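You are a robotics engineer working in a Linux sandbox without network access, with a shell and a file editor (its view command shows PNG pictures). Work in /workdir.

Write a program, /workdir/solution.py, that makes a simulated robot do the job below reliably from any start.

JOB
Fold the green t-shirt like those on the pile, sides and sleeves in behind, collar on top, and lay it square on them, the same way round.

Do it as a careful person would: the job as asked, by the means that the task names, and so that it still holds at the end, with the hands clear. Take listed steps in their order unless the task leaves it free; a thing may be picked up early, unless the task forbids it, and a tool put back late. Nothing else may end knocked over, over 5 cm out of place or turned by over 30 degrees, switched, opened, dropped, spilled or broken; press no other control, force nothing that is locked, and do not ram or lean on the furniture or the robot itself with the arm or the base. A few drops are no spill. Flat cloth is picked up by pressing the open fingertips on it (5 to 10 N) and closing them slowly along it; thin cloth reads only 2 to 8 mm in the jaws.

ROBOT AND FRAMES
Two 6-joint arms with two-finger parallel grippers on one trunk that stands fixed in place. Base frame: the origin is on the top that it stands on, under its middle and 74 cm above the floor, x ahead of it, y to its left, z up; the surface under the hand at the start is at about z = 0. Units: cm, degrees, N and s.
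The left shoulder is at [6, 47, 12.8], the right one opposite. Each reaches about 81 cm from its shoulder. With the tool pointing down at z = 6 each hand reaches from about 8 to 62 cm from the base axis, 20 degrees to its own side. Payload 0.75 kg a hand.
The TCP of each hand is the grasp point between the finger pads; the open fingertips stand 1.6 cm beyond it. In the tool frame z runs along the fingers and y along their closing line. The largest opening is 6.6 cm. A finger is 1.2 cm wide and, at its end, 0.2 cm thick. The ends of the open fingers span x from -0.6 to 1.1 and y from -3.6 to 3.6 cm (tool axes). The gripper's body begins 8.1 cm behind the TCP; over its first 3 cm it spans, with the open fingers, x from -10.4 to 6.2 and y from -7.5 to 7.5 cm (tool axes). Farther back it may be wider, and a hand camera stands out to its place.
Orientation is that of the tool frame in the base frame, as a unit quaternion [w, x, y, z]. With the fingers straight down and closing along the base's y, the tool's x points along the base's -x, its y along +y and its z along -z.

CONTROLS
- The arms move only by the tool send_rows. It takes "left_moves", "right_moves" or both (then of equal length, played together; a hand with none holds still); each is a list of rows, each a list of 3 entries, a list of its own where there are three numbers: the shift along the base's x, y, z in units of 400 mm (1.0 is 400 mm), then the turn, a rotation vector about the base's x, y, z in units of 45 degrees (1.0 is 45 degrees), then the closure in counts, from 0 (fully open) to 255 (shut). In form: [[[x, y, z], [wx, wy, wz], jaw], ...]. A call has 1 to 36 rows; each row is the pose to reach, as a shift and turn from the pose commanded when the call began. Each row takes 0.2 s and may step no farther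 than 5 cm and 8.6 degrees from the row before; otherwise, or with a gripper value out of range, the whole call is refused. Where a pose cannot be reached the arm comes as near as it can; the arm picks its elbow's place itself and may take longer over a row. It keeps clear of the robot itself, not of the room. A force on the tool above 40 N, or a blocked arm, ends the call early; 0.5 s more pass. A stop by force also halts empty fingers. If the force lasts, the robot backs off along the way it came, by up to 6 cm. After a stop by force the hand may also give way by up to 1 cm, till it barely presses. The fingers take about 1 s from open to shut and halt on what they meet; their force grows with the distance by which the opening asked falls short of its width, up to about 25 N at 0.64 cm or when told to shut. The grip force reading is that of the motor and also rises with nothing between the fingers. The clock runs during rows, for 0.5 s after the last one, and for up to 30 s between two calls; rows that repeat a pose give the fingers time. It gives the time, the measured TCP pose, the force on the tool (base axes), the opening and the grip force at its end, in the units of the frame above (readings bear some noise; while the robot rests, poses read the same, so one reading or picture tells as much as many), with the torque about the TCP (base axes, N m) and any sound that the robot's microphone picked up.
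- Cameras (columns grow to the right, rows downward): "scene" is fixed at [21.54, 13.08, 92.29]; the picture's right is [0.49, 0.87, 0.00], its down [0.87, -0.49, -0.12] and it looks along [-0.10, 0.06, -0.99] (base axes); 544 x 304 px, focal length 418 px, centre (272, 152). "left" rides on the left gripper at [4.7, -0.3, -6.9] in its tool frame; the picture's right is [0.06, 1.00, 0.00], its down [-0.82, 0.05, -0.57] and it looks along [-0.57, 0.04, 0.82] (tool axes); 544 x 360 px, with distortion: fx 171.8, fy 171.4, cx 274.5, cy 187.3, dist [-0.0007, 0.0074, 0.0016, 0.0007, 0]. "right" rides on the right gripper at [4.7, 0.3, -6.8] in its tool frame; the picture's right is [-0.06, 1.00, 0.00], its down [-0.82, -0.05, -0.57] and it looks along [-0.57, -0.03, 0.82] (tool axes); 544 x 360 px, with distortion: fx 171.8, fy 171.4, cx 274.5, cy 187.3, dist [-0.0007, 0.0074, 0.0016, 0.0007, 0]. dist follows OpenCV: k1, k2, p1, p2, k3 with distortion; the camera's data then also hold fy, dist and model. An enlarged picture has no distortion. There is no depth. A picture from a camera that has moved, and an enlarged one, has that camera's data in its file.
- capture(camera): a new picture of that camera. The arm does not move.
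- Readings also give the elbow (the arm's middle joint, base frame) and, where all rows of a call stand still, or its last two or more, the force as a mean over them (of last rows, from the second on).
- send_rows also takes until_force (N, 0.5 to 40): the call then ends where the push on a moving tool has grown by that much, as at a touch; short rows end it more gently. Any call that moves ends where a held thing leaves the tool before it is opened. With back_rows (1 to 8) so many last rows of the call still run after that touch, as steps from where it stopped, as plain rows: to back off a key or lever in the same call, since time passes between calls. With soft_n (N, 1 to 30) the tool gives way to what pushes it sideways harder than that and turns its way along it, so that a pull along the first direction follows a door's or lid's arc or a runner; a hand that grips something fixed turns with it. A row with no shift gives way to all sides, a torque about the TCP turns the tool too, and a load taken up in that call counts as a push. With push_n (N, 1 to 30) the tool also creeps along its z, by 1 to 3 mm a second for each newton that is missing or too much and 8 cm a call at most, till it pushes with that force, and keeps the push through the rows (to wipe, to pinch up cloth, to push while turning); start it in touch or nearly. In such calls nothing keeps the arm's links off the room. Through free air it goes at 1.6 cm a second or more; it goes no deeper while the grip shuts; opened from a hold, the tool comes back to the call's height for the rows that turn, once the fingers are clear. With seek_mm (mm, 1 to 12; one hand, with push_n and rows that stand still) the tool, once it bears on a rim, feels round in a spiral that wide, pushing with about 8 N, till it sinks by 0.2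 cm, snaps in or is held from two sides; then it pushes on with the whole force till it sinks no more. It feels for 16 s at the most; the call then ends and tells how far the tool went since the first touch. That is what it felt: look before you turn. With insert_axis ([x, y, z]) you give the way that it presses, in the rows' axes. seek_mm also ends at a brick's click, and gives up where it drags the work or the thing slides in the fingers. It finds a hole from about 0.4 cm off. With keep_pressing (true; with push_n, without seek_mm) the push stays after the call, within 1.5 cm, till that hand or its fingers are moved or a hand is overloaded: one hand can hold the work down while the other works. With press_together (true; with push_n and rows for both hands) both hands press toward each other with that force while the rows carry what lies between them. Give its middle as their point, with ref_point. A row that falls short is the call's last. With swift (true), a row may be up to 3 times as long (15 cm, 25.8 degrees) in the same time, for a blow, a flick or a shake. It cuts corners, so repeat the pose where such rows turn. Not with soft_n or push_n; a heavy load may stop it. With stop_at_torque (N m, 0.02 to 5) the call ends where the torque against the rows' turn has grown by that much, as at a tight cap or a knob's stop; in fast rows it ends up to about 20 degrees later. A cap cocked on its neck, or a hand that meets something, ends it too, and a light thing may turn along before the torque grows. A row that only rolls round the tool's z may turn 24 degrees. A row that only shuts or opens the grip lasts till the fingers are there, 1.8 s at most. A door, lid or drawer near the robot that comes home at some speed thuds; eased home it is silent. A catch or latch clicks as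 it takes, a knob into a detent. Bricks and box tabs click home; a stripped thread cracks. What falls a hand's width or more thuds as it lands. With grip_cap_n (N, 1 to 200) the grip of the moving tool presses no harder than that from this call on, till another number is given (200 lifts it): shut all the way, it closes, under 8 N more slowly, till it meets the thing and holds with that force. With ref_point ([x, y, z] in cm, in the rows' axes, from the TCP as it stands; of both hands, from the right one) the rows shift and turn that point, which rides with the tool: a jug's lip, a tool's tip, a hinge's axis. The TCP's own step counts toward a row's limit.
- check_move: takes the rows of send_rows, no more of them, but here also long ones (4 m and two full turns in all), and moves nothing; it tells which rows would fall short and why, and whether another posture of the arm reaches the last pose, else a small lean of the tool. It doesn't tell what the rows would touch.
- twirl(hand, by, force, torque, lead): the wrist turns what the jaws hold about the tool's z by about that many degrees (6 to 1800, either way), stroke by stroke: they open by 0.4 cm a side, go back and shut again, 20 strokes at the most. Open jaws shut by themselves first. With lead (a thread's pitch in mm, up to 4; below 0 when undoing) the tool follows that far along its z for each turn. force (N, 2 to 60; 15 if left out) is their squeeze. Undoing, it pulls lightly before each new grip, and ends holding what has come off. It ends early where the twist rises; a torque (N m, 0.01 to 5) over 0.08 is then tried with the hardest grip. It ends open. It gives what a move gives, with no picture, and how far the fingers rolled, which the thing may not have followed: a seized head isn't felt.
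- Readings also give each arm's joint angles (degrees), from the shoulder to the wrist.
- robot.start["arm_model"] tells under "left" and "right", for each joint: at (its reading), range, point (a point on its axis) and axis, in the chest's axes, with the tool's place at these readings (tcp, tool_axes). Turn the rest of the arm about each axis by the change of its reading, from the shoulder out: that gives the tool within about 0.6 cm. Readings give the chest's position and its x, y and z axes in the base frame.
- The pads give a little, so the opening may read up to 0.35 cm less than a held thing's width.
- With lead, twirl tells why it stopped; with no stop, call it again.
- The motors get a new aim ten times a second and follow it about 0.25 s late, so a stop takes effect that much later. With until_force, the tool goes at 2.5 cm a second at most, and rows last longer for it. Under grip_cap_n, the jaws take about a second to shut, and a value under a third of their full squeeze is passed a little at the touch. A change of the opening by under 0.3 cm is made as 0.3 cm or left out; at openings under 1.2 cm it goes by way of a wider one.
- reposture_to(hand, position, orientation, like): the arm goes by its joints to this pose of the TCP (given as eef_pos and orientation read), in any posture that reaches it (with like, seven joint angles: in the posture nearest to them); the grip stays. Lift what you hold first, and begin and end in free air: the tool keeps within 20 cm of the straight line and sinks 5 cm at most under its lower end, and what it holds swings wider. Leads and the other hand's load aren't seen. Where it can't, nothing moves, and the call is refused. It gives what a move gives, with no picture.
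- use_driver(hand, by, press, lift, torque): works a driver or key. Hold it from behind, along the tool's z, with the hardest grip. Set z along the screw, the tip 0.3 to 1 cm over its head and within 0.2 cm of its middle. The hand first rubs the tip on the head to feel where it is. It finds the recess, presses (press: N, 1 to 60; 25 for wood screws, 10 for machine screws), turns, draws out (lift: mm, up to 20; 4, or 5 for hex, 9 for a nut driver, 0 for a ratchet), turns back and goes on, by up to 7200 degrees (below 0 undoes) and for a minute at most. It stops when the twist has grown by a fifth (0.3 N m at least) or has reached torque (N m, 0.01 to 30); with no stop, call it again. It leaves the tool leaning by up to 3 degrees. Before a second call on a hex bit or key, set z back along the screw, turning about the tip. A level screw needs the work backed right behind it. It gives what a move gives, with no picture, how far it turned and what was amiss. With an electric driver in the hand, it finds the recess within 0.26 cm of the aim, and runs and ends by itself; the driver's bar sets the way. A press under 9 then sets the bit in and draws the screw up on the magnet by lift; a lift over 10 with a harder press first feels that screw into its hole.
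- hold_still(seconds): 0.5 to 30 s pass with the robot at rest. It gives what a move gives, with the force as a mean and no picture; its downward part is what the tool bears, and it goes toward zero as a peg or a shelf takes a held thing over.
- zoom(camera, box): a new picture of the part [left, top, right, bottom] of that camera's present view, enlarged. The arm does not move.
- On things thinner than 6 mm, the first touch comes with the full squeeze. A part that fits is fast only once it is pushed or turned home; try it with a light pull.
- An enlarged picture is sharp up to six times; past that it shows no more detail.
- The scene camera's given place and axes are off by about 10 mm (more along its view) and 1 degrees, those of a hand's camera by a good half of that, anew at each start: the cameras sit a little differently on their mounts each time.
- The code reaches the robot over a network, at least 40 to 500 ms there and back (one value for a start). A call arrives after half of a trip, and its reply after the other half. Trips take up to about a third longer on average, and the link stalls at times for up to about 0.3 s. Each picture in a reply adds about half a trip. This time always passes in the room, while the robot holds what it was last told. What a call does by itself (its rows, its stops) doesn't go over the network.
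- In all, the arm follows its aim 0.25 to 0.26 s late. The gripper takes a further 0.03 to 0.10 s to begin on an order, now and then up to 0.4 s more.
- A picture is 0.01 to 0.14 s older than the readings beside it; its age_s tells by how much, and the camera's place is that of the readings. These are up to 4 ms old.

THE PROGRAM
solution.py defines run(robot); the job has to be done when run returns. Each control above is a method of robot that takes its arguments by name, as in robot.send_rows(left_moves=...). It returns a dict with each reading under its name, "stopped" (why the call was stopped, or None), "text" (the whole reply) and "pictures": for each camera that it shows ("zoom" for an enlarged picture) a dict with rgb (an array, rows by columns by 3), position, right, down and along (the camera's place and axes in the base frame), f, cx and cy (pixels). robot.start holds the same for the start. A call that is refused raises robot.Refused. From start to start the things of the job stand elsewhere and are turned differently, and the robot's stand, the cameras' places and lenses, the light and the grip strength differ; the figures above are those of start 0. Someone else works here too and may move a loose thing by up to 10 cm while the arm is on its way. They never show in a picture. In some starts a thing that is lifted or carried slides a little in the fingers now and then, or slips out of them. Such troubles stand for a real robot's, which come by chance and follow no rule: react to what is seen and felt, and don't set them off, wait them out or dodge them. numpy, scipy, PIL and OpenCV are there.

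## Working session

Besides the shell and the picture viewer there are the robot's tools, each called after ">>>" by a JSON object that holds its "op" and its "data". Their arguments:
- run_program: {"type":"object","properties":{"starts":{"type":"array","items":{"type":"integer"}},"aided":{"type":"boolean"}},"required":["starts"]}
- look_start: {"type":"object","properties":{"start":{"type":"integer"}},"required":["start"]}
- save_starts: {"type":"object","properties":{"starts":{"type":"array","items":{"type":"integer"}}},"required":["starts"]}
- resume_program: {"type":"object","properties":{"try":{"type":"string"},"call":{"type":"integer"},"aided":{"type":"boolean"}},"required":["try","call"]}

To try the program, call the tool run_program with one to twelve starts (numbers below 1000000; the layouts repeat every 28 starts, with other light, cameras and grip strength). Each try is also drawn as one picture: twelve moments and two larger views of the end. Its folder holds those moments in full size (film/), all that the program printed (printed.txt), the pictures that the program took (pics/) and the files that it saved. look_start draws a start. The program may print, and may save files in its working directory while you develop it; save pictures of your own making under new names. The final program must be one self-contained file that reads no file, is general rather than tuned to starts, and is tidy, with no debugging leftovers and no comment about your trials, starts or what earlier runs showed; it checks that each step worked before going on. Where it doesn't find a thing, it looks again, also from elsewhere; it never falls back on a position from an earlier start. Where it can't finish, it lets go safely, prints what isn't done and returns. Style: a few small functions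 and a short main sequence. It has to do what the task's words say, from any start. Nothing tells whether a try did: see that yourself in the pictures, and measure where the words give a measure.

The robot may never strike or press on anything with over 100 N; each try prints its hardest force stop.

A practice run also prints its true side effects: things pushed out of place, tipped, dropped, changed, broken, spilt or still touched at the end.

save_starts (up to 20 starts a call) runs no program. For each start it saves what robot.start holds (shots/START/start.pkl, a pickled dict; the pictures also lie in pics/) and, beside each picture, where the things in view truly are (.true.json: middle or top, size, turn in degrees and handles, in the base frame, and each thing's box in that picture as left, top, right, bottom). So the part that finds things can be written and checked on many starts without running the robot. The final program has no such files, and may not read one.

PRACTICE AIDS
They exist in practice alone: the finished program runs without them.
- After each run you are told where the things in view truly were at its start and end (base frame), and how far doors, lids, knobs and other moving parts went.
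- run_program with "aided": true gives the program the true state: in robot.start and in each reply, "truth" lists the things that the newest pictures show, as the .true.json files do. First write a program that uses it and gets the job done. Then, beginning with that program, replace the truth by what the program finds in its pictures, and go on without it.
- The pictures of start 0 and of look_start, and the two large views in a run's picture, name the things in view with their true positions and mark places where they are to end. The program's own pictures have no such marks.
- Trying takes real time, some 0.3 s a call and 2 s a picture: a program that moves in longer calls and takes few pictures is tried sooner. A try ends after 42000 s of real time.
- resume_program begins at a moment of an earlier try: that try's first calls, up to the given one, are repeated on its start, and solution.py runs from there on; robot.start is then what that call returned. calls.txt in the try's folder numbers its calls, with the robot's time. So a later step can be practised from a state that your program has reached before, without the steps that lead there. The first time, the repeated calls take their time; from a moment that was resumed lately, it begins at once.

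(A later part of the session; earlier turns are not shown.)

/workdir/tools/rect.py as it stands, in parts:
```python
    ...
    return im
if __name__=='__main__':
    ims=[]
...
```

View /workdir/view/a.png

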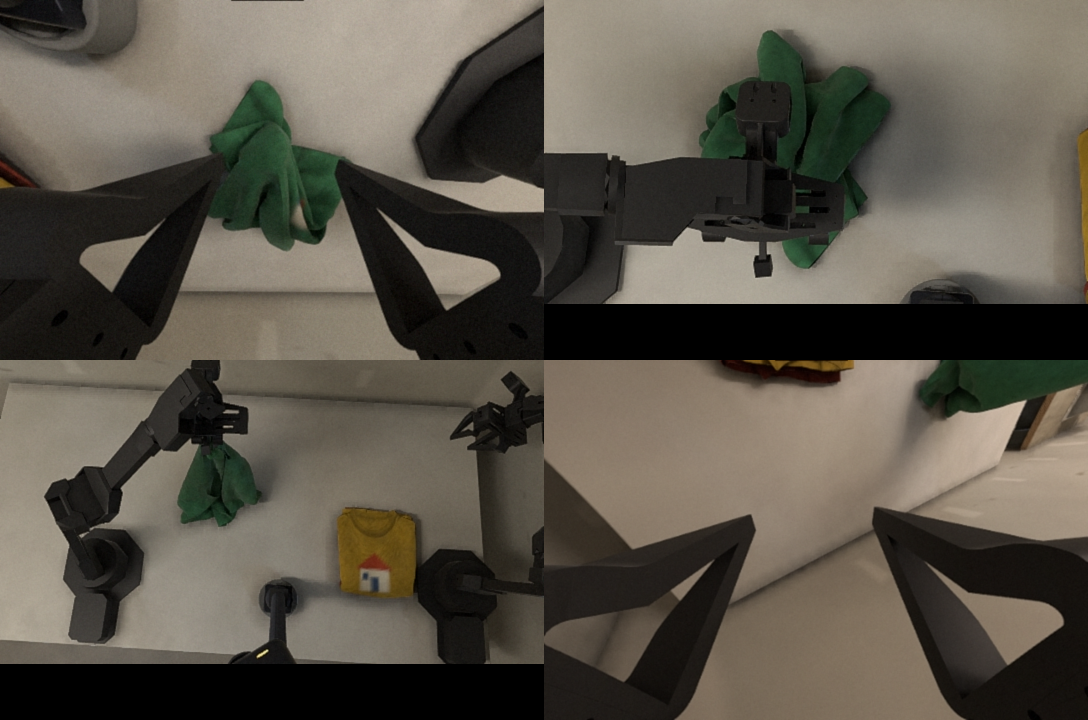

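```bash
cd /workdir; python3 -c "import mujoco; print(mujoco.__version__)"; mkdir -p dev; cat > dev/lib.py <<'E'
import numpy as np, cv2, time, pickle, os
from scipy.spatial.transform import Rotation as R, Slerp
HANDS=('left','right')
SHOULDER={'left':np.array([6,47,12.8]),'right':np.array([6,-47,12.8])}
DOWN=R.from_matrix(np.diag([-1.,1,-1]))
UP=np.array([0,0,1.])
def quat(q): return R.from_quat([q[1],q[2],q[3],q[0]])
def unit(v): v=np.asarray(v,float); return v/np.linalg.norm(v)
def heading(a): return np.array([np.cos(np.radians(a)),np.sin(np.radians(a)),0.])
def bearing(v): return np.degrees(np.arctan2(v[1],v[0]))
def wrap(a,p=360): return (a+p/2)%p-p/2
def ori(yaw=0,lean=0,towards=0):
    """fingers down, turned by yaw, then leaning so that they point 'lean' degrees towards the bearing"""
    return R.from_rotvec(np.cross(heading(towards),UP)*np.radians(lean))*R.from_euler('z',yaw,degrees=True)*DOWN
def joints(h,p,q):
    M=q.as_matrix(); z=M[:,2]
    w=np.asarray(p)-19.97*z-SHOULDER[h]; d=np.linalg.norm(w); rho=np.hypot(w[0],w[1])
    if d>60.5 or d<8: return None
    a,b=30.59,30.0
    elev=np.arctan2(w[2],rho)+np.arccos((a*a+d*d-b*b)/(2*a*d))
    out=np.array([w[0]/rho,w[1]/rho,0]); E=a*(np.cos(elev)*out+np.sin(elev)*UP); f=(w-E)/b
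    side=np.cross(UP,out); ax=np.cross(f,z); n=np.linalg.norm(ax); ax=ax/n if n>1e-6 else side
    roll=np.degrees(np.arctan2(np.cross(side,ax)@f,side@ax))
    pitch=np.degrees(np.arccos(np.clip(f@z,-1,1)))
    twist=np.degrees(np.arctan2(np.cross(ax,M[:,1])@z,ax@M[:,1]))
    return dict(waist=bearing(w),sh=90-np.degrees(elev)-11.3,elbow=np.degrees(np.arccos(np.clip(E@f/a,-1,1)))+11.3,roll=roll,pitch=pitch,twist=twist,d=d,E=E+SHOULDER[h])
def reachable(h,p,q):
    j=joints(h,p,q)
    return j is not None and j['d']<59.3 and j['sh']<67 and j['pitch']<122 and abs(j['twist'])<170 and j['elbow']<172
def easy(h,p,yaw,lean0=0):
    t=bearing(np.asarray(p)-SHOULDER[h])
    for lean in np.arange(lean0,125,1.):
        q=ori(yaw,lean,t)
        if reachable(h,p,q): return q
    raise ValueError(('unreachable',h,p))
def project(p,P):
    d=np.asarray(P,float)-np.asarray(p['position'])
    z=d@np.asarray(p['along']); zz=np.where(z>0.1,z,0.1); x=d@np.asarray(p['right'])/zz; y=d@np.asarray(p['down'])/zz
    if p.get('dist') is not None:
        k1,k2,p1,p2,k3=p['dist']; r2=x*x+y*y; s=1+k1*r2+k2*r2*r2+k3*r2**3
        x,y=x*s+2*p1*x*y+p2*(r2+2*x*x), y*s+p1*(r2+2*y*y)+2*p2*x*y
    return np.where(z>0.1,p['cx']+p['f']*x,-1e4), p['cy']+p.get('fy',p['f'])*y
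class Bot:
    def __init__(s,robot):
        s.r=robot; s.last=robot.start; s.t0=time.time(); s.n=0; s.log=[]
        s.p={h:np.array(robot.start[h+'_eef_pos'],float) for h in HANDS}
        s.q={h:quat(robot.start[h+'_orientation']) for h in HANDS}
        s.j={h:0 for h in HANDS}
    def truth(s,name='green'):
        for o in [s.last]+s.log[::-1]+[s.r.start]:
            for t in o.get('truth') or []:
                if name in t['name']: return t
    def note(s,what,o,t):
        s.n+=1; s.last=o; s.log.append({k:v for k,v in o.items() if k!='pictures'})
        msg=f"#{s.n} {what} t={o.get('time')} real={time.time()-t:.0f}/{time.time()-s.t0:.0f}"
        for h in HANDS:
            if h+'_eef_pos' in o and h in what:
                e=(quat(o[h+'_orientation'])*s.q[h].inv()).as_rotvec(degrees=True)
                msg+=f" | {h[0]} cmd={np.round(s.p[h],1).tolist()} err={np.round(o[h+'_eef_pos']-s.p[h],2).tolist()} rot={np.round(e,1).tolist()} F={o[h+'_wrist_force']} w={o[h+'_gripper_width']}"
        for l in o['text'].split('\n'):
            if any(k in l for k in('reach','stopped','sound','heard','left the','slip','short')): msg+='\n    !! '+l
        g=[t for t in o.get('truth') or [] if 'green' in t['name']]
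        if g: g=g[0]; msg+=f"\n      own={g.get('own_corners')} neck={g.get('neck')} open={g.get('lies_open')} top={g.get('top_z')}"
        print(msg,flush=True)
    def play(s,tracks,**kw):
        """tracks: hand -> list of (p,q,jaw)"""
        N=max(map(len,tracks.values()))
        tracks={h:list(t)+[t[-1]]*(N-len(t)) for h,t in tracks.items()}
        for i in range(0,N,36):
            a={h+'_moves':[[((np.asarray(p)-s.p[h])/40).tolist(),((q*s.q[h].inv()).as_rotvec(degrees=True)/45).tolist(),int(round(j))] for p,q,j in t[i:i+36]] for h,t in tracks.items()}
            t0=time.time(); o=s.r.send_rows(**a,**kw)
            for h,t in tracks.items():
                p,q,j=t[i:i+36][-1]; s.p[h]=np.array(p,float); s.q[h]=q; s.j[h]=j
                if o['stopped'] or 'out of reach' in o['text']:
                    s.p[h]=np.array(o[h+'_eef_pos']); s.q[h]=quat(o[h+'_orientation'])
            s.note('+'.join(tracks)+f" rows={len(t[i:i+36])}",o,t0)
            if o['stopped']: break
        return o
    def rows(s,legs,step=4.5,turn=8.0):
        """legs: list of dict(hand->(p,q,j)) with optional 'step','n'; hands move in step"""
        hs=[h for h in HANDS if any(h in l for l in legs)]
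        cur={h:(s.p[h],s.q[h],s.j[h]) for h in hs}; tr={h:[] for h in hs}
        for l in legs:
            tg={}
            for h in hs:
                p,q,j=l.get(h,cur[h]); p=cur[h][0] if p is None else np.array(p,float)
                tg[h]=(p,cur[h][1] if q is None else q,cur[h][2] if j is None else j)
            n=max([l.get('n',1)]+[int(np.ceil(max(np.linalg.norm(tg[h][0]-cur[h][0])/l.get('step',step),np.degrees((tg[h][1]*cur[h][1].inv()).magnitude())/l.get('turn',turn)))) for h in hs])
            for h in hs:
                (p0,q0,j0),(p1,q1,j1)=cur[h],tg[h]; w=(q1*q0.inv()).as_rotvec()
                tr[h]+=[(p0+(p1-p0)*k/n,R.from_rotvec(w*k/n)*q0,j0+(j1-j0)*k/n) for k in range(1,n+1)]
            cur=tg
        return tr
    def go(s,*legs,**kw):
        tr=s.rows(legs)
        for h,t in tr.items():
            bad=[i for i,(p,q,j) in enumerate(t) if not reachable(h,p,q)]
            if bad: print('   predicted unreachable',h,bad,flush=True)
        return s.play(tr,**kw)
    def cap(s,cam):
        t=time.time(); o=s.r.capture(camera=cam); s.note('cap '+cam[0],o,t); return o['pictures'][cam]
    def zoom(s,cam,box):
        t=time.time(); o=s.r.zoom(camera=cam,box=[int(x) for x in box]); s.note('zoom '+cam[0],o,t); return o['pictures']['zoom']
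def start_id(robot):
    for i in range(30):
        s=pickle.load(open(f'/workdir/shots/{i}/start.pkl','rb'))
        if np.allclose(s['pictures']['scene']['position'],robot.start['pictures']['scene']['position'],atol=0.05): return i
E
python3 - <<'E'
import sys; sys.path.insert(0,'/workdir/dev')
from lib import *
print(joints('left',[36.57,34.03,27.75],quat([-0.005, 0.002, 1.0, 0.002])))
print(joints('right',[37.54, -40.24, 25.4],quat([-0.005, 0.006, 0.944, 0.329])), [-10.1, -7.1, 0.0, 101.4, 37.7, 93.1, -9.8])
for p in ([30,15,40],[30,15,50],[30,15,60],[30,15,70],[30,15,75],[35,0,70],[35,-10,40],[35,-10,1.6],[35,-20,1.6],[20,-25,5]):
    q=easy('left',p,-45); print(p,np.round(q.as_matrix()[:,2],2),round(np.degrees(np.arccos(-q.as_matrix()[2,2]))),{k:np.round(v) for k,v in joints('left',p,q).items()})
E
```

```text
3.10.0
{'waist': np.float64(-22.983248881341076), 'sh': np.float64(-4.217710936882742), 'elbow': np.float64(85.47053425848628), 'roll': np.float64(-0.0116488222482246), 'pitch': np.float64(99.36415667745642), 'twist': np.float64(-22.755899550132717), 'd': np.float64(48.336315910263785), 'E': array([ 9.47219364, 45.52733914, 43.15660128])}
{'waist': np.float64(-10.126146675893239), 'sh': np.float64(-7.107899662134233), 'elbow': np.float64(101.43734190023609), 'roll': np.float64(37.72316939864063), 'pitch': np.float64(93.16588115832938), 'twist': np.float64(-9.796168316154496), 'd': np.float64(42.79425808382731), 'E': array([  8.20131776, -47.39315093,  43.30815846])} [-10.1, -7.1, 0.0, 101.4, 37.7, 93.1, -9.8]
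[30, 15, 40] [ 0.11 -0.15 -0.98] 11 {'waist': np.float64(-53.0), 'sh': np.float64(14.0), 'elbow': np.float64(36.0), 'roll': np.float64(0.0), 'pitch': np.float64(119.0), 'twist': np.float64(-8.0), 'd': np.float64(59.0), 'E': array([14., 37., 40.])}
[30, 15, 50] [ 0.39 -0.51 -0.77] 40 {'waist': np.float64(-53.0), 'sh': np.float64(3.0), 'elbow': np.float64(37.0), 'roll': np.float64(0.0), 'pitch': np.float64(100.0), 'twist': np.float64(-8.0), 'd': np.float64(59.0), 'E': array([11., 41., 42.])}
[30, 15, 60] [ 0.55 -0.74 -0.39] 67 {'waist': np.float64(-53.0), 'sh': np.float64(-2.0), 'elbow': np.float64(37.0), 'roll': np.float64(0.0), 'pitch': np.float64(79.0), 'twist': np.float64(-8.0), 'd': np.float64(59.0), 'E': array([ 9., 43., 43.])}
[30, 15, 70] [ 0.6  -0.8   0.09] 95 {'waist': np.float64(-53.0), 'sh': np.float64(-4.0), 'elbow': np.float64(38.0), 'roll': np.float64(0.0), 'pitch': np.float64(52.0), 'twist': np.float64(-8.0), 'd': np.float64(59.0), 'E': array([ 8., 44., 43.])}
[30, 15, 75] [ 0.56 -0.75  0.36] 111 {'waist': np.float64(-53.0), 'sh': np.float64(-3.0), 'elbow': np.float64(37.0), 'roll': np.float64(0.0), 'pitch': np.float64(35.0), 'twist': np.float64(-8.0), 'd': np.float64(59.0), 'E': array([ 9., 43., 43.])}Traceback (most recent call last):
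  File "<stdin>", line 6, in <module>
  File "/workdir/dev/lib.py", line 35, in easy
    raise ValueError(('unreachable',h,p))
ValueError: ('unreachable', 'left', [35, 0, 70])
```

```bash
cd /workdir; cat > solution.py <<'E'
import sys; sys.path.insert(0,'/workdir/dev')
from lib import *
def run(robot):
    b=Bot(robot); sid=start_id(robot); print('start',sid,os.getcwd(),time.ctime(),flush=True)
    g=b.truth(); tip=np.array(g['own_corners'][3]); a=unit((tip-g['centre'])*[1,1,0]); yaw=wrap(bearing(a)-180)
    p=tip-2.5*a
    q=ori(yaw)
    b.go({'left':([p[0],p[1],14],q,0)},{'left':([p[0],p[1],4],q,0),'step':3.5})
    b.go({'left':([p[0],p[1],1.0],q,0),'step':1.5})
    nclose={2:5,3:10,4:5,5:10,6:5,8:10}[sid]
    b.go({'left':([p[0],p[1],0.9],q,255),'n':nclose})
    yf={2:0,3:90,4:-90,5:120,6:45,8:-45}[sid]
    L=lambda p,y,**k:dict(left=(p,easy('left',p,y),255),**k)
    rq=ori(90,62,90)
    b.go(L([p[0]+5,p[1],20],yaw),L([28,15,38],(yaw+yf)/2),dict(L([34,12,55],yf),right=([36,-36,30],ori(60,30,90),0)),dict(L([35,12,68],yf),right=([36,-26,35],rq,0)))
    b.cap('right')
    b.go(L([36,2,58],yf),L([36,25,40],yf),L([36,45,18],yf),L([36,60,5],yf))
    b.cap('scene')
    b.cap('right')
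    print(time.ctime())
E
```

```text
(no output)
```

>>> {"op": "run_program", "data": {"starts": [2,3,4,5,6,8], "aided": true}}

```text
start 2: the program ran to its end; ended at 24 s after 8 calls; force stops 0; side effects: child tee is still touched; picture: runs/005_start2/film.png
truly, at the start (base frame, cm): green t-shirt middle [15.2, 17.7, 2.6], its own corners (two of the hem, then the upper outer ends) [[17.6, 12.2, 0.6], [12.8, 14.8, 0.2], [18.5, 18.7, 0.1], [0.6, 17.4, 0.7]], the middle of its top edge [11.3, 21.6, 0.2], 20% lying open; folded yellow t-shirt middle [13.8, -23.0, 3.1], turned -80.0 degrees; folded red t-shirt middle [15.1, -22.9, 1.0], turned -83.0 degrees
truly, at the end (base frame, cm): green t-shirt middle [37.3, 34.3, 1.6], its own corners (two of the hem, then the upper outer ends) [[42.1, 26.0, 1.6], [32.1, 6.1, 0.9], [36.0, 25.6, 0.1], [34.7, 60.2, 5.5]], the middle of its top edge [35.7, 37.7, 2.2], 41% lying open; folded yellow t-shirt middle [13.8, -23.0, 3.1], turned -80.0 degrees; folded red t-shirt middle [15.1, -22.9, 1.0], turned -83.0 degrees
start 2 /workdir/runs/005_start2 Tue Dec 29 21:16:31 2026
#1 left rows=12 t=3.0 real=6/6 | l cmd=[3.1, 17.5, 4.0] err=[0.02, 0.13, 0.33] rot=[0.1, -0.6, 0.1] F=[-1.9, 0.0, 1.0] w=6.6
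      own=[[17.6, 12.2, 0.6], [12.8, 14.8, 0.2], [18.5, 18.7, 0.1], [0.6, 17.4, 0.7]] neck=[11.3, 21.6, 0.2] open=0.2 top=8.0
#2 left rows=2 t=4.0 real=11/17 | l cmd=[3.1, 17.5, 1.0] err=[0.03, -0.12, 0.63] rot=[-0.3, -0.5, 0.1] F=[-0.1, 0.7, 8.7] w=6.58
      own=[[17.6, 12.2, 0.6], [12.8, 14.8, 0.2], [18.5, 18.7, 0.1], [0.6, 17.1, 0.6]] neck=[11.3, 21.6, 0.2] open=0.21 top=8.0
#3 left rows=5 t=12.0 real=243/261 | l cmd=[3.1, 17.5, 0.9] err=[-0.01, -0.56, 0.77] rot=[-1.6, -0.5, 0.2] F=[0.3, 0.2, 17.2] w=0.35
      own=[[17.5, 12.2, 0.6], [12.8, 14.8, 0.2], [18.5, 18.7, 0.1], [1.0, 16.7, 2.3]] neck=[11.3, 21.7, 0.2] open=0.19 top=8.0
   predicted unreachable left [13, 14, 15, 16, 17]
#4 left+right rows=26 t=17.8 real=180/440 | l cmd=[35.0, 12.0, 68.0] err=[0.24, -0.58, -0.72] rot=[0.9, 1.1, 0.0] F=[-3.6, 2.8, -7.8] w=0.33 | r cmd=[36.0, -26.0, 35.0] err=[0.0, -0.35, 0.09] rot=[0.1, 0.3, -0.2] F=[-0.8, -0.1, 1.6] w=6.6
      own=[[42.2, 10.5, 31.2], [33.9, 6.1, 14.5], [35.3, 17.6, 18.7], [33.8, 11.6, 66.9]] neck=[37.9, 11.6, 43.3] open=0.12 top=68.8
#5 cap r t=None real=6/447
      own=[[42.1, 10.5, 31.2], [33.4, 6.5, 14.5], [35.5, 18.1, 18.8], [33.8, 11.7, 66.9]] neck=[37.9, 11.6, 43.3] open=0.12 top=68.8
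   predicted unreachable left [7, 8, 9, 10, 11]
#6 left rows=26 t=23.8 real=155/602 | l cmd=[36.0, 60.0, 5.0] err=[-0.27, -0.16, -0.04] rot=[-0.5, -0.1, -0.1] F=[0.2, 0.8, 0.9] w=0.33
      own=[[42.1, 26.0, 1.6], [32.1, 6.1, 0.8], [36.0, 25.6, 0.1], [34.6, 60.2, 5.6]] neck=[35.7, 37.7, 2.2] open=0.41 top=5.6
#7 cap s t=None real=4/606
      own=[[42.1, 26.0, 1.6], [32.1, 6.1, 0.9], [36.0, 25.6, 0.1], [34.7, 60.2, 5.5]] neck=[35.7, 37.7, 2.1] open=0.41 top=5.5
#8 cap r t=None real=6/612
      own=[[42.1, 26.0, 1.6], [32.1, 6.1, 0.9], [36.0, 25.6, 0.1], [34.7, 60.2, 5.5]] neck=[35.7, 37.7, 2.2] open=0.41 top=5.5
Tue Dec 29 21:26:43 2026

start 3: the program ran to its end; ended at 22 s after 8 calls; force stops 0; side effects: child tee is still touched; picture: runs/005_start3/film.png
truly, at the start (base frame, cm): green t-shirt middle [20.1, 19.0, 2.6], its own corners (two of the hem, then the upper outer ends) [[23.3, 13.9, 0.6], [18.2, 15.8, 0.2], [23.3, 20.5, 0.1], [5.7, 16.5, 0.7]], the middle of its top edge [15.7, 22.3, 0.2], 20% lying open; folded yellow t-shirt middle [13.9, -25.1, 3.1], turned -90.0 degrees; folded red t-shirt middle [14.8, -26.0, 1.0], turned -93.0 degrees
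truly, at the end (base frame, cm): green t-shirt middle [35.7, 36.5, 1.9], its own corners (two of the hem, then the upper outer ends) [[41.4, 27.9, 1.5], [39.0, 12.9, 0.2], [27.9, 19.1, 1.8], [35.7, 57.2, 6.1]], the middle of its top edge [36.9, 39.7, 0.9], 30% lying open; folded yellow t-shirt middle [13.9, -25.1, 3.1], turned -90.0 degrees; folded red t-shirt middle [14.8, -26.0, 1.0], turned -93.0 degrees
start 3 /workdir/runs/005_start3 Tue Dec 29 21:16:31 2026
#1 left rows=13 t=3.3 real=6/6 | l cmd=[8.2, 16.9, 4.0] err=[-0.26, 0.15, 0.57] rot=[0.4, -0.7, 0.0] F=[-0.2, -0.3, 1.5] w=6.6
      own=[[23.3, 13.9, 0.6], [18.2, 15.8, 0.2], [23.3, 20.5, 0.1], [5.7, 16.5, 0.7]] neck=[15.7, 22.3, 0.2] open=0.2 top=8.0
#2 left rows=2 t=4.5 real=12/18 | l cmd=[8.2, 16.9, 1.0] err=[-0.25, -0.39, 1.04] rot=[-0.7, -0.8, -0.1] F=[-0.2, 2.1, 15.9] w=6.56
      own=[[23.3, 13.9, 0.6], [18.2, 15.8, 0.2], [23.3, 20.5, 0.1], [5.7, 16.1, 0.5]] neck=[15.7, 22.3, 0.2] open=0.21 top=8.0
#3 left rows=10 t=8.3 real=109/127 | l cmd=[8.2, 16.9, 0.9] err=[0.01, -0.61, 1.15] rot=[-1.3, -1.1, -0.1] F=[-0.8, -2.3, 17.0] w=0.3
      own=[[23.2, 13.9, 0.6], [18.2, 15.8, 0.2], [23.3, 20.5, 0.1], [6.0, 16.4, 2.2]] neck=[15.7, 22.4, 0.2] open=0.19 top=8.0
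   predicted unreachable left [13, 14, 15, 16]
#4 left+right rows=26 t=14.4 real=207/334 | l cmd=[35.0, 12.0, 68.0] err=[0.15, -0.63, -0.32] rot=[1.9, 1.8, 0.4] F=[-2.5, 2.9, -7.0] w=0.3 | r cmd=[36.0, -26.0, 35.0] err=[0.03, -0.18, 0.31] rot=[0.2, 0.7, -0.2] F=[0.7, -0.5, 2.5] w=6.6
      own=[[42.5, 8.2, 30.3], [37.3, 5.8, 13.5], [33.4, 12.7, 17.5], [33.5, 10.2, 69.1]] neck=[37.5, 9.6, 42.2] open=0.11 top=69.8
#5 cap r t=None real=10/344
      own=[[41.7, 7.7, 30.4], [35.9, 6.5, 13.6], [32.9, 13.4, 17.7], [33.5, 10.3, 69.2]] neck=[37.2, 9.6, 42.3] open=0.11 top=70.0
   predicted unreachable left [7, 8, 9, 10, 11]
#6 left rows=26 t=20.9 real=182/526 | l cmd=[36.0, 60.0, 5.0] err=[-0.12, -0.32, 0.66] rot=[0.7, 0.6, 0.2] F=[0.6, 0.0, 1.4] w=0.28
      own=[[41.5, 27.9, 1.5], [39.0, 12.9, 0.2], [28.0, 19.1, 1.8], [35.7, 57.2, 6.2]] neck=[36.9, 39.6, 0.9] open=0.3 top=6.3
#7 cap s t=None real=10/536
      own=[[41.4, 27.9, 1.5], [39.0, 12.9, 0.2], [27.9, 19.1, 1.8], [35.7, 57.2, 6.1]] neck=[36.9, 39.7, 0.9] open=0.3 top=6.3
#8 cap r t=None real=14/551
      own=[[41.4, 27.9, 1.5], [39.0, 12.9, 0.2], [27.9, 19.1, 1.8], [35.7, 57.2, 6.1]] neck=[36.9, 39.7, 0.9] open=0.3 top=6.3
Tue Dec 29 21:25:41 2026

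start 4: the program ran to its end; ended at 19 s after 8 calls; force stops 1, the hardest at 47 N; side effects: none; picture: runs/005_start4/film.png
truly, at the start (base frame, cm): green t-shirt middle [17.2, 16.9, 2.6], its own corners (two of the hem, then the upper outer ends) [[20.2, 11.7, 0.6], [15.2, 13.7, 0.2], [20.4, 18.3, 0.1], [2.8, 14.9, 0.7]], the middle of its top edge [12.9, 20.4, 0.2], 20% lying open; folded yellow t-shirt middle [14.2, -25.5, 3.1], turned -104.0 degrees
truly, at the end (base frame, cm): green t-shirt middle [17.2, 16.9, 2.6], its own corners (two of the hem, then the upper outer ends) [[20.2, 11.7, 0.6], [15.2, 13.7, 0.2], [20.4, 18.3, 0.1], [2.8, 14.9, 0.7]], the middle of its top edge [12.9, 20.4, 0.2], 20% lying open; folded yellow t-shirt middle [14.2, -25.5, 3.1], turned -104.0 degrees
start 4 /workdir/runs/005_start4 Tue Dec 29 21:16:31 2026
#1 left rows=13 t=3.3 real=7/8 | l cmd=[5.3, 15.2, 4.0] err=[0.15, 0.04, 0.31] rot=[0.3, -0.6, -0.3] F=[-0.3, -1.3, 1.9] w=6.6
      own=[[20.2, 11.7, 0.6], [15.2, 13.7, 0.2], [20.4, 18.3, 0.1], [2.8, 14.9, 0.7]] neck=[12.9, 20.4, 0.2] open=0.2 top=8.0
#2 left rows=2 t=4.4 real=3/11 | l cmd=[5.3, 15.2, 1.0] err=[0.13, 0.03, 1.06] rot=[0.0, -0.6, -0.3] F=[1.3, 9.5, 31.1] w=6.6
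      own=[[20.2, 11.7, 0.6], [15.2, 13.7, 0.2], [20.4, 18.3, 0.1], [2.8, 14.9, 0.7]] neck=[12.9, 20.4, 0.2] open=0.2 top=8.0
#3 left rows=5 t=5.3 real=3/13 | l cmd=[5.4, 15.6, 2.0] err=[0.0, 0.0, 0.0] rot=[0.0, 0.0, 0.0] F=[0.1, -1.3, 4.9] w=5.96
    !! stopped in row 1 (left hand): the force on the tool passed its limit at 47 N (the readings are from after the stop); the commanded pose is now the measured one
      own=[[20.2, 11.7, 0.6], [15.2, 13.7, 0.2], [20.4, 18.3, 0.1], [2.8, 14.9, 0.7]] neck=[12.9, 20.4, 0.2] open=0.2 top=8.0
   predicted unreachable left [13, 14, 15, 16, 17, 18]
#4 left+right rows=28 t=11.9 real=24/37 | l cmd=[35.0, 12.0, 68.0] err=[-0.04, -0.7, -0.08] rot=[1.3, 0.9, -0.6] F=[-2.1, 2.6, -4.8] w=0.0 | r cmd=[36.0, -26.0, 35.0] err=[0.2, -0.26, 0.17] rot=[0.2, 0.5, 0.0] F=[0.2, -0.3, 1.7] w=6.6
      own=[[20.2, 11.7, 0.6], [15.2, 13.7, 0.2], [20.4, 18.3, 0.1], [2.8, 14.9, 0.7]] neck=[12.9, 20.4, 0.2] open=0.2 top=8.0
#5 cap r t=None real=3/40
      own=[[20.2, 11.7, 0.6], [15.2, 13.7, 0.2], [20.4, 18.3, 0.1], [2.8, 14.9, 0.7]] neck=[12.9, 20.4, 0.2] open=0.2 top=8.0
   predicted unreachable left [7, 8, 9, 10, 11]
#6 left rows=26 t=18.1 real=17/57 | l cmd=[36.0, 60.0, 5.0] err=[0.11, -0.37, 0.72] rot=[-0.2, 1.1, -0.0] F=[0.7, 0.3, 0.6] w=0.0
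      own=[[20.2, 11.7, 0.6], [15.2, 13.7, 0.2], [20.4, 18.3, 0.1], [2.8, 14.9, 0.7]] neck=[12.9, 20.4, 0.2] open=0.2 top=8.0
#7 cap s t=None real=2/58
      own=[[20.2, 11.7, 0.6], [15.2, 13.7, 0.2], [20.4, 18.3, 0.1], [2.8, 14.9, 0.7]] neck=[12.9, 20.4, 0.2] open=0.2 top=8.0
#8 cap r t=None real=3/61
      own=[[20.2, 11.7, 0.6], [15.2, 13.7, 0.2], [20.4, 18.3, 0.1], [2.8, 14.9, 0.7]] neck=[12.9, 20.4, 0.2] open=0.2 top=8.0
Tue Dec 29 21:17:32 2026

start 5: the program ran to its end; ended at 23 s after 8 calls; force stops 0; side effects: child tee is still touched; picture: runs/005_start5/film.png
truly, at the start (base frame, cm): green t-shirt middle [22.3, 19.6, 2.6], its own corners (two of the hem, then the upper outer ends) [[24.4, 14.0, 0.6], [19.8, 16.9, 0.2], [25.7, 20.5, 0.1], [7.7, 20.0, 0.7]], the middle of its top edge [18.6, 23.8, 0.2], 20% lying open; folded yellow t-shirt middle [17.0, -21.8, 3.1], turned -61.0 degrees; folded red t-shirt middle [18.3, -21.9, 1.0], turned -63.0 degrees
truly, at the end (base frame, cm): green t-shirt middle [36.3, 35.8, 1.4], its own corners (two of the hem, then the upper outer ends) [[40.2, 26.6, 0.6], [51.5, 12.1, 0.2], [25.8, 16.1, 1.3], [36.8, 57.1, 5.2]], the middle of its top edge [34.8, 39.3, 1.7], 43% lying open; folded yellow t-shirt middle [17.0, -21.8, 3.1], turned -61.0 degrees; folded red t-shirt middle [18.3, -21.9, 1.0], turned -63.0 degrees
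start 5 /workdir/runs/005_start5 Tue Dec 29 21:16:31 2026
#1 left rows=11 t=2.8 real=5/5 | l cmd=[10.2, 19.9, 4.0] err=[-0.29, 0.05, 0.38] rot=[0.1, -0.5, 0.3] F=[0.0, -0.8, 2.8] w=6.6
      own=[[24.4, 14.0, 0.6], [19.8, 16.9, 0.2], [25.7, 20.5, 0.1], [7.7, 20.0, 0.7]] neck=[18.6, 23.8, 0.2] open=0.2 top=8.0
#2 left rows=2 t=3.8 real=13/18 | l cmd=[10.2, 19.9, 1.0] err=[-0.21, -0.44, 0.94] rot=[-1.2, -0.7, 0.2] F=[-0.6, 1.8, 19.0] w=6.56
      own=[[24.4, 14.0, 0.6], [19.8, 16.9, 0.2], [25.7, 20.5, 0.1], [7.6, 19.3, 0.3]] neck=[18.6, 23.8, 0.2] open=0.21 top=8.0
#3 left rows=10 t=8.3 real=138/156 | l cmd=[10.2, 19.9, 0.9] err=[-0.13, -0.57, 0.98] rot=[-1.7, -0.8, 0.1] F=[-0.8, -3.5, 17.4] w=0.32
      own=[[24.3, 14.1, 0.6], [19.8, 16.9, 0.2], [25.7, 20.5, 0.1], [7.8, 19.9, 1.5]] neck=[18.6, 23.8, 0.2] open=0.2 top=8.0
#4 left+right rows=34 t=16.0 real=247/403 | l cmd=[35.0, 12.0, 68.0] err=[0.32, -0.67, -0.64] rot=[1.5, 1.1, -0.3] F=[-3.4, 2.2, -4.8] w=0.32 | r cmd=[36.0, -26.0, 35.0] err=[0.22, -0.14, -0.02] rot=[0.1, 0.5, -0.1] F=[0.2, -0.6, 1.9] w=6.6
      own=[[42.0, 8.2, 30.2], [38.0, 3.1, 13.3], [31.7, 9.6, 18.1], [34.4, 10.1, 69.3]] neck=[36.7, 7.6, 42.7] open=0.12 top=69.5
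#5 cap r t=None real=4/407
      own=[[41.9, 8.2, 30.2], [37.8, 3.2, 13.4], [31.7, 9.7, 18.1], [34.4, 10.1, 69.3]] neck=[36.7, 7.7, 42.7] open=0.12 top=69.5
#6 left rows=29 t=22.6 real=182/589 | l cmd=[36.0, 60.0, 5.0] err=[-0.04, -0.09, 0.54] rot=[0.5, 0.4, 0.3] F=[-0.2, 0.1, 1.3] w=0.32
      own=[[40.2, 26.6, 0.6], [51.5, 12.1, 0.2], [25.8, 16.1, 1.3], [36.8, 57.1, 5.3]] neck=[34.7, 39.3, 1.6] open=0.43 top=6.1
#7 cap s t=None real=6/596
      own=[[40.2, 26.6, 0.6], [51.5, 12.1, 0.2], [25.8, 16.1, 1.3], [36.8, 57.1, 5.2]] neck=[34.8, 39.3, 1.7] open=0.43 top=6.0
#8 cap r t=None real=3/599
      own=[[40.2, 26.6, 0.6], [51.5, 12.1, 0.2], [25.8, 16.1, 1.3], [36.8, 57.1, 5.2]] neck=[34.7, 39.3, 1.7] open=0.43 top=6.0
Tue Dec 29 21:26:30 2026

start 6: the program ran to its end; ended at 24 s after 8 calls; force stops 0; side effects: child tee is still touched; picture: runs/005_start6/film.png
truly, at the start (base frame, cm): green t-shirt middle [20.8, 15.9, 2.6], its own corners (two of the hem, then the upper outer ends) [[20.9, 10.0, 0.6], [17.5, 14.2, 0.2], [24.3, 15.6, 0.1], [7.2, 21.2, 0.7]], the middle of its top edge [18.7, 21.1, 0.2], 21% lying open; folded yellow t-shirt middle [16.4, -23.8, 3.1], turned -106.0 degrees; folded red t-shirt middle [17.2, -25.0, 1.0], turned -108.0 degrees
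truly, at the end (base frame, cm): green t-shirt middle [38.6, 36.0, 1.4], its own corners (two of the hem, then the upper outer ends) [[39.5, 30.1, 1.5], [36.1, 7.7, 0.6], [42.7, 26.5, 0.1], [34.1, 58.0, 5.4]], the middle of its top edge [33.3, 44.6, 0.2], 47% lying open; folded yellow t-shirt middle [16.4, -23.8, 3.1], turned -106.0 degrees; folded red t-shirt middle [17.2, -25.0, 1.0], turned -108.0 degrees
start 6 /workdir/runs/005_start6 Tue Dec 29 21:16:31 2026
#1 left rows=10 t=2.6 real=5/5 | l cmd=[9.5, 20.3, 4.0] err=[-0.13, 0.01, 0.32] rot=[-0.3, -0.2, 0.2] F=[0.0, -0.3, 1.7] w=6.6
      own=[[20.9, 10.0, 0.6], [17.5, 14.2, 0.2], [24.3, 15.6, 0.1], [7.2, 21.2, 0.7]] neck=[18.7, 21.1, 0.2] open=0.21 top=8.0
#2 left rows=2 t=3.7 real=10/15 | l cmd=[9.5, 20.3, 1.0] err=[-0.09, -0.4, 0.88] rot=[-1.5, -0.4, -0.3] F=[-0.5, 2.0, 17.6] w=6.55
      own=[[20.9, 10.0, 0.6], [17.5, 14.2, 0.2], [24.3, 15.6, 0.1], [7.1, 20.8, 0.5]] neck=[18.7, 21.1, 0.2] open=0.2 top=8.0
#3 left rows=5 t=11.2 real=258/273 | l cmd=[9.5, 20.3, 0.9] err=[-0.17, -0.67, 0.91] rot=[-2.1, -0.2, 0.1] F=[-1.7, 0.7, 22.4] w=0.39
      own=[[20.8, 10.0, 0.6], [17.5, 14.2, 0.2], [24.3, 15.6, 0.1], [7.4, 21.1, 1.6]] neck=[18.8, 21.1, 0.2] open=0.19 top=8.0
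   predicted unreachable left [13, 14, 15, 16]
#4 left+right rows=26 t=17.0 real=187/460 | l cmd=[35.0, 12.0, 68.0] err=[0.2, -0.4, -0.78] rot=[1.1, 1.3, 0.5] F=[-2.3, 2.7, -6.9] w=0.39 | r cmd=[36.0, -26.0, 35.0] err=[0.09, -0.26, 0.18] rot=[0.1, 0.2, -0.1] F=[0.5, -0.4, 1.8] w=6.6
      own=[[41.2, 10.0, 29.5], [34.6, 8.5, 13.7], [44.0, 14.0, 18.9], [33.7, 10.0, 66.8]] neck=[34.0, 14.5, 43.2] open=0.12 top=67.8
#5 cap r t=None real=6/466
      own=[[41.3, 10.1, 29.6], [35.2, 9.0, 13.7], [44.1, 14.1, 18.9], [33.7, 10.0, 66.9]] neck=[34.2, 14.7, 43.2] open=0.12 top=67.8
   predicted unreachable left [7, 8, 9, 10, 11]
#6 left rows=26 t=23.1 real=166/632 | l cmd=[36.0, 60.0, 5.0] err=[-0.03, -0.01, 0.02] rot=[-0.2, -0.1, 0.0] F=[1.0, 0.2, 1.1] w=0.36
      own=[[39.5, 30.1, 1.5], [36.1, 7.7, 0.5], [42.7, 26.5, 0.1], [34.1, 58.0, 5.5]] neck=[33.3, 44.6, 0.2] open=0.47 top=5.7
#7 cap s t=None real=6/638
      own=[[39.5, 30.1, 1.5], [36.1, 7.7, 0.6], [42.7, 26.5, 0.1], [34.1, 58.0, 5.4]] neck=[33.3, 44.6, 0.2] open=0.47 top=5.7
#8 cap r t=None real=7/645
      own=[[39.5, 30.1, 1.5], [36.1, 7.7, 0.6], [42.7, 26.5, 0.1], [34.1, 58.0, 5.4]] neck=[33.3, 44.6, 0.2] open=0.47 top=5.7
Tue Dec 29 21:27:16 2026

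start 8: the program ran to its end; ended at 20 s after 8 calls; force stops 0; side effects: child tee is still touched; picture: runs/005_start8/film.png
truly, at the start (base frame, cm): green t-shirt middle [23.6, 18.2, 2.6], its own corners (two of the hem, then the upper outer ends) [[24.8, 12.4, 0.6], [20.7, 15.8, 0.2], [27.0, 18.6, 0.1], [9.2, 20.8, 0.7]], the middle of its top edge [20.5, 22.9, 0.2], 20% lying open; folded yellow t-shirt middle [20.5, -24.1, 3.1], turned -93.0 degrees; folded red t-shirt middle [21.4, -25.3, 1.0], turned -96.0 degrees
truly, at the end (base frame, cm): green t-shirt middle [37.9, 34.0, 1.8], its own corners (two of the hem, then the upper outer ends) [[37.8, 24.9, 1.1], [27.0, 11.8, 0.2], [44.2, 23.5, 0.1], [34.1, 61.6, 5.5]], the middle of its top edge [37.9, 36.5, 1.7], 39% lying open; folded yellow t-shirt middle [20.5, -24.1, 3.1], turned -93.0 degrees; folded red t-shirt middle [21.4, -25.3, 1.0], turned -96.0 degrees
start 8 /workdir/runs/005_start8 Tue Dec 29 21:16:31 2026
#1 left rows=12 t=3.0 real=5/5 | l cmd=[11.7, 20.4, 4.0] err=[-0.14, -0.05, 0.4] rot=[0.1, -0.6, -0.2] F=[0.4, -0.4, 2.1] w=6.61
      own=[[24.8, 12.4, 0.6], [20.7, 15.8, 0.2], [27.0, 18.6, 0.1], [9.2, 20.8, 0.7]] neck=[20.5, 22.9, 0.2] open=0.2 top=8.0
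#2 left rows=2 t=4.0 real=12/17 | l cmd=[11.7, 20.4, 1.0] err=[-0.09, -0.16, 0.7] rot=[-0.5, -0.8, -0.3] F=[0.2, 1.5, 11.6] w=6.55
      own=[[24.8, 12.4, 0.6], [20.7, 15.8, 0.2], [27.0, 18.6, 0.1], [9.2, 20.6, 0.5]] neck=[20.5, 22.9, 0.2] open=0.2 top=8.0
#3 left rows=10 t=8.0 real=130/147 | l cmd=[11.7, 20.4, 0.9] err=[-0.09, -0.29, 0.73] rot=[-1.0, -0.8, -0.1] F=[0.6, -0.1, 14.6] w=0.32
      own=[[24.6, 12.4, 0.6], [20.7, 15.8, 0.2], [27.0, 18.6, 0.1], [9.5, 21.4, 2.0]] neck=[20.6, 23.0, 0.2] open=0.19 top=8.1
   predicted unreachable left [12, 13, 14, 15, 16]
#4 left+right rows=25 t=13.6 real=182/329 | l cmd=[35.0, 12.0, 68.0] err=[0.31, -0.38, -0.57] rot=[0.6, 0.6, -0.1] F=[-2.3, 2.5, -7.0] w=0.32 | r cmd=[36.0, -26.0, 35.0] err=[0.19, -0.21, 0.16] rot=[0.2, 0.3, -0.3] F=[0.1, -1.0, 1.9] w=6.61
      own=[[39.1, 6.8, 31.7], [34.1, 7.6, 15.6], [41.4, 16.4, 21.4], [36.1, 12.1, 64.1]] neck=[38.2, 9.7, 45.0] open=0.11 top=68.7
#5 cap r t=None real=5/334
      own=[[39.0, 6.9, 31.7], [33.9, 7.9, 15.6], [41.5, 16.3, 21.4], [36.1, 12.1, 64.2]] neck=[38.1, 9.7, 45.0] open=0.11 top=68.7
   predicted unreachable left [7, 8, 9, 10, 11]
#6 left rows=26 t=19.4 real=168/501 | l cmd=[36.0, 60.0, 5.0] err=[-0.27, -0.11, 0.36] rot=[-0.9, 0.1, 0.1] F=[0.3, 0.5, 1.8] w=0.32
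      own=[[37.8, 24.9, 1.1], [27.0, 11.7, 0.2], [44.2, 23.5, 0.1], [34.1, 61.6, 5.6]] neck=[37.9, 36.5, 1.7] open=0.4 top=5.6
#7 cap s t=None real=3/505
      own=[[37.8, 24.9, 1.1], [27.0, 11.8, 0.2], [44.2, 23.5, 0.1], [34.1, 61.6, 5.6]] neck=[37.9, 36.5, 1.7] open=0.39 top=5.6
#8 cap r t=None real=4/509
      own=[[37.8, 24.9, 1.1], [27.0, 11.8, 0.2], [44.2, 23.5, 0.1], [34.1, 61.6, 5.5]] neck=[37.9, 36.5, 1.7] open=0.39 top=5.6
Tue Dec 29 21:24:59 2026
```

```bash
cd /workdir; ls runs/005_start2/pics; cat > tools/mont.py <<'E'
import sys,cv2,numpy as np,glob
def mont(ims,cols,out,scale=1.0):
    H=max(x.shape[0] for x in ims);W=max(x.shape[1] for x in ims)
    ims=[cv2.copyMakeBorder(x,0,H-x.shape[0],0,W-x.shape[1],0) for x in ims]
    while len(ims)%cols: ims.append(np.zeros_like(ims[0]))
    m=np.vstack([np.hstack(ims[i:i+cols]) for i in range(0,len(ims),cols)])
    if scale!=1: m=cv2.resize(m,None,fx=scale,fy=scale,interpolation=cv2.INTER_AREA if scale<1 else cv2.INTER_CUBIC)
    cv2.imwrite(out,m)
if __name__=='__main__':
    cols=int(sys.argv[1]); scale=float(sys.argv[2]); ims=[]
    for f in sys.argv[3:]:
        im=cv2.imread(f); cv2.putText(im,f.replace('runs/','').replace('/pics',''),(5,15),0,0.5,(0,255,255),1); ims.append(im)
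    mont(ims,cols,'/workdir/view/a.png',scale)
E
python3 tools/mont.py 3 0.9 $(for s in 2 3 5 6 8; do ls runs/005_start$s/pics/*.png | grep -v 000_; done)
```

```text
000_left.json
000_left.png
000_right.json
000_right.png
000_scene.json
000_scene.png
007_right.json
007_right.png
010_scene.json
010_scene.png
011_right.json
011_right.png
```

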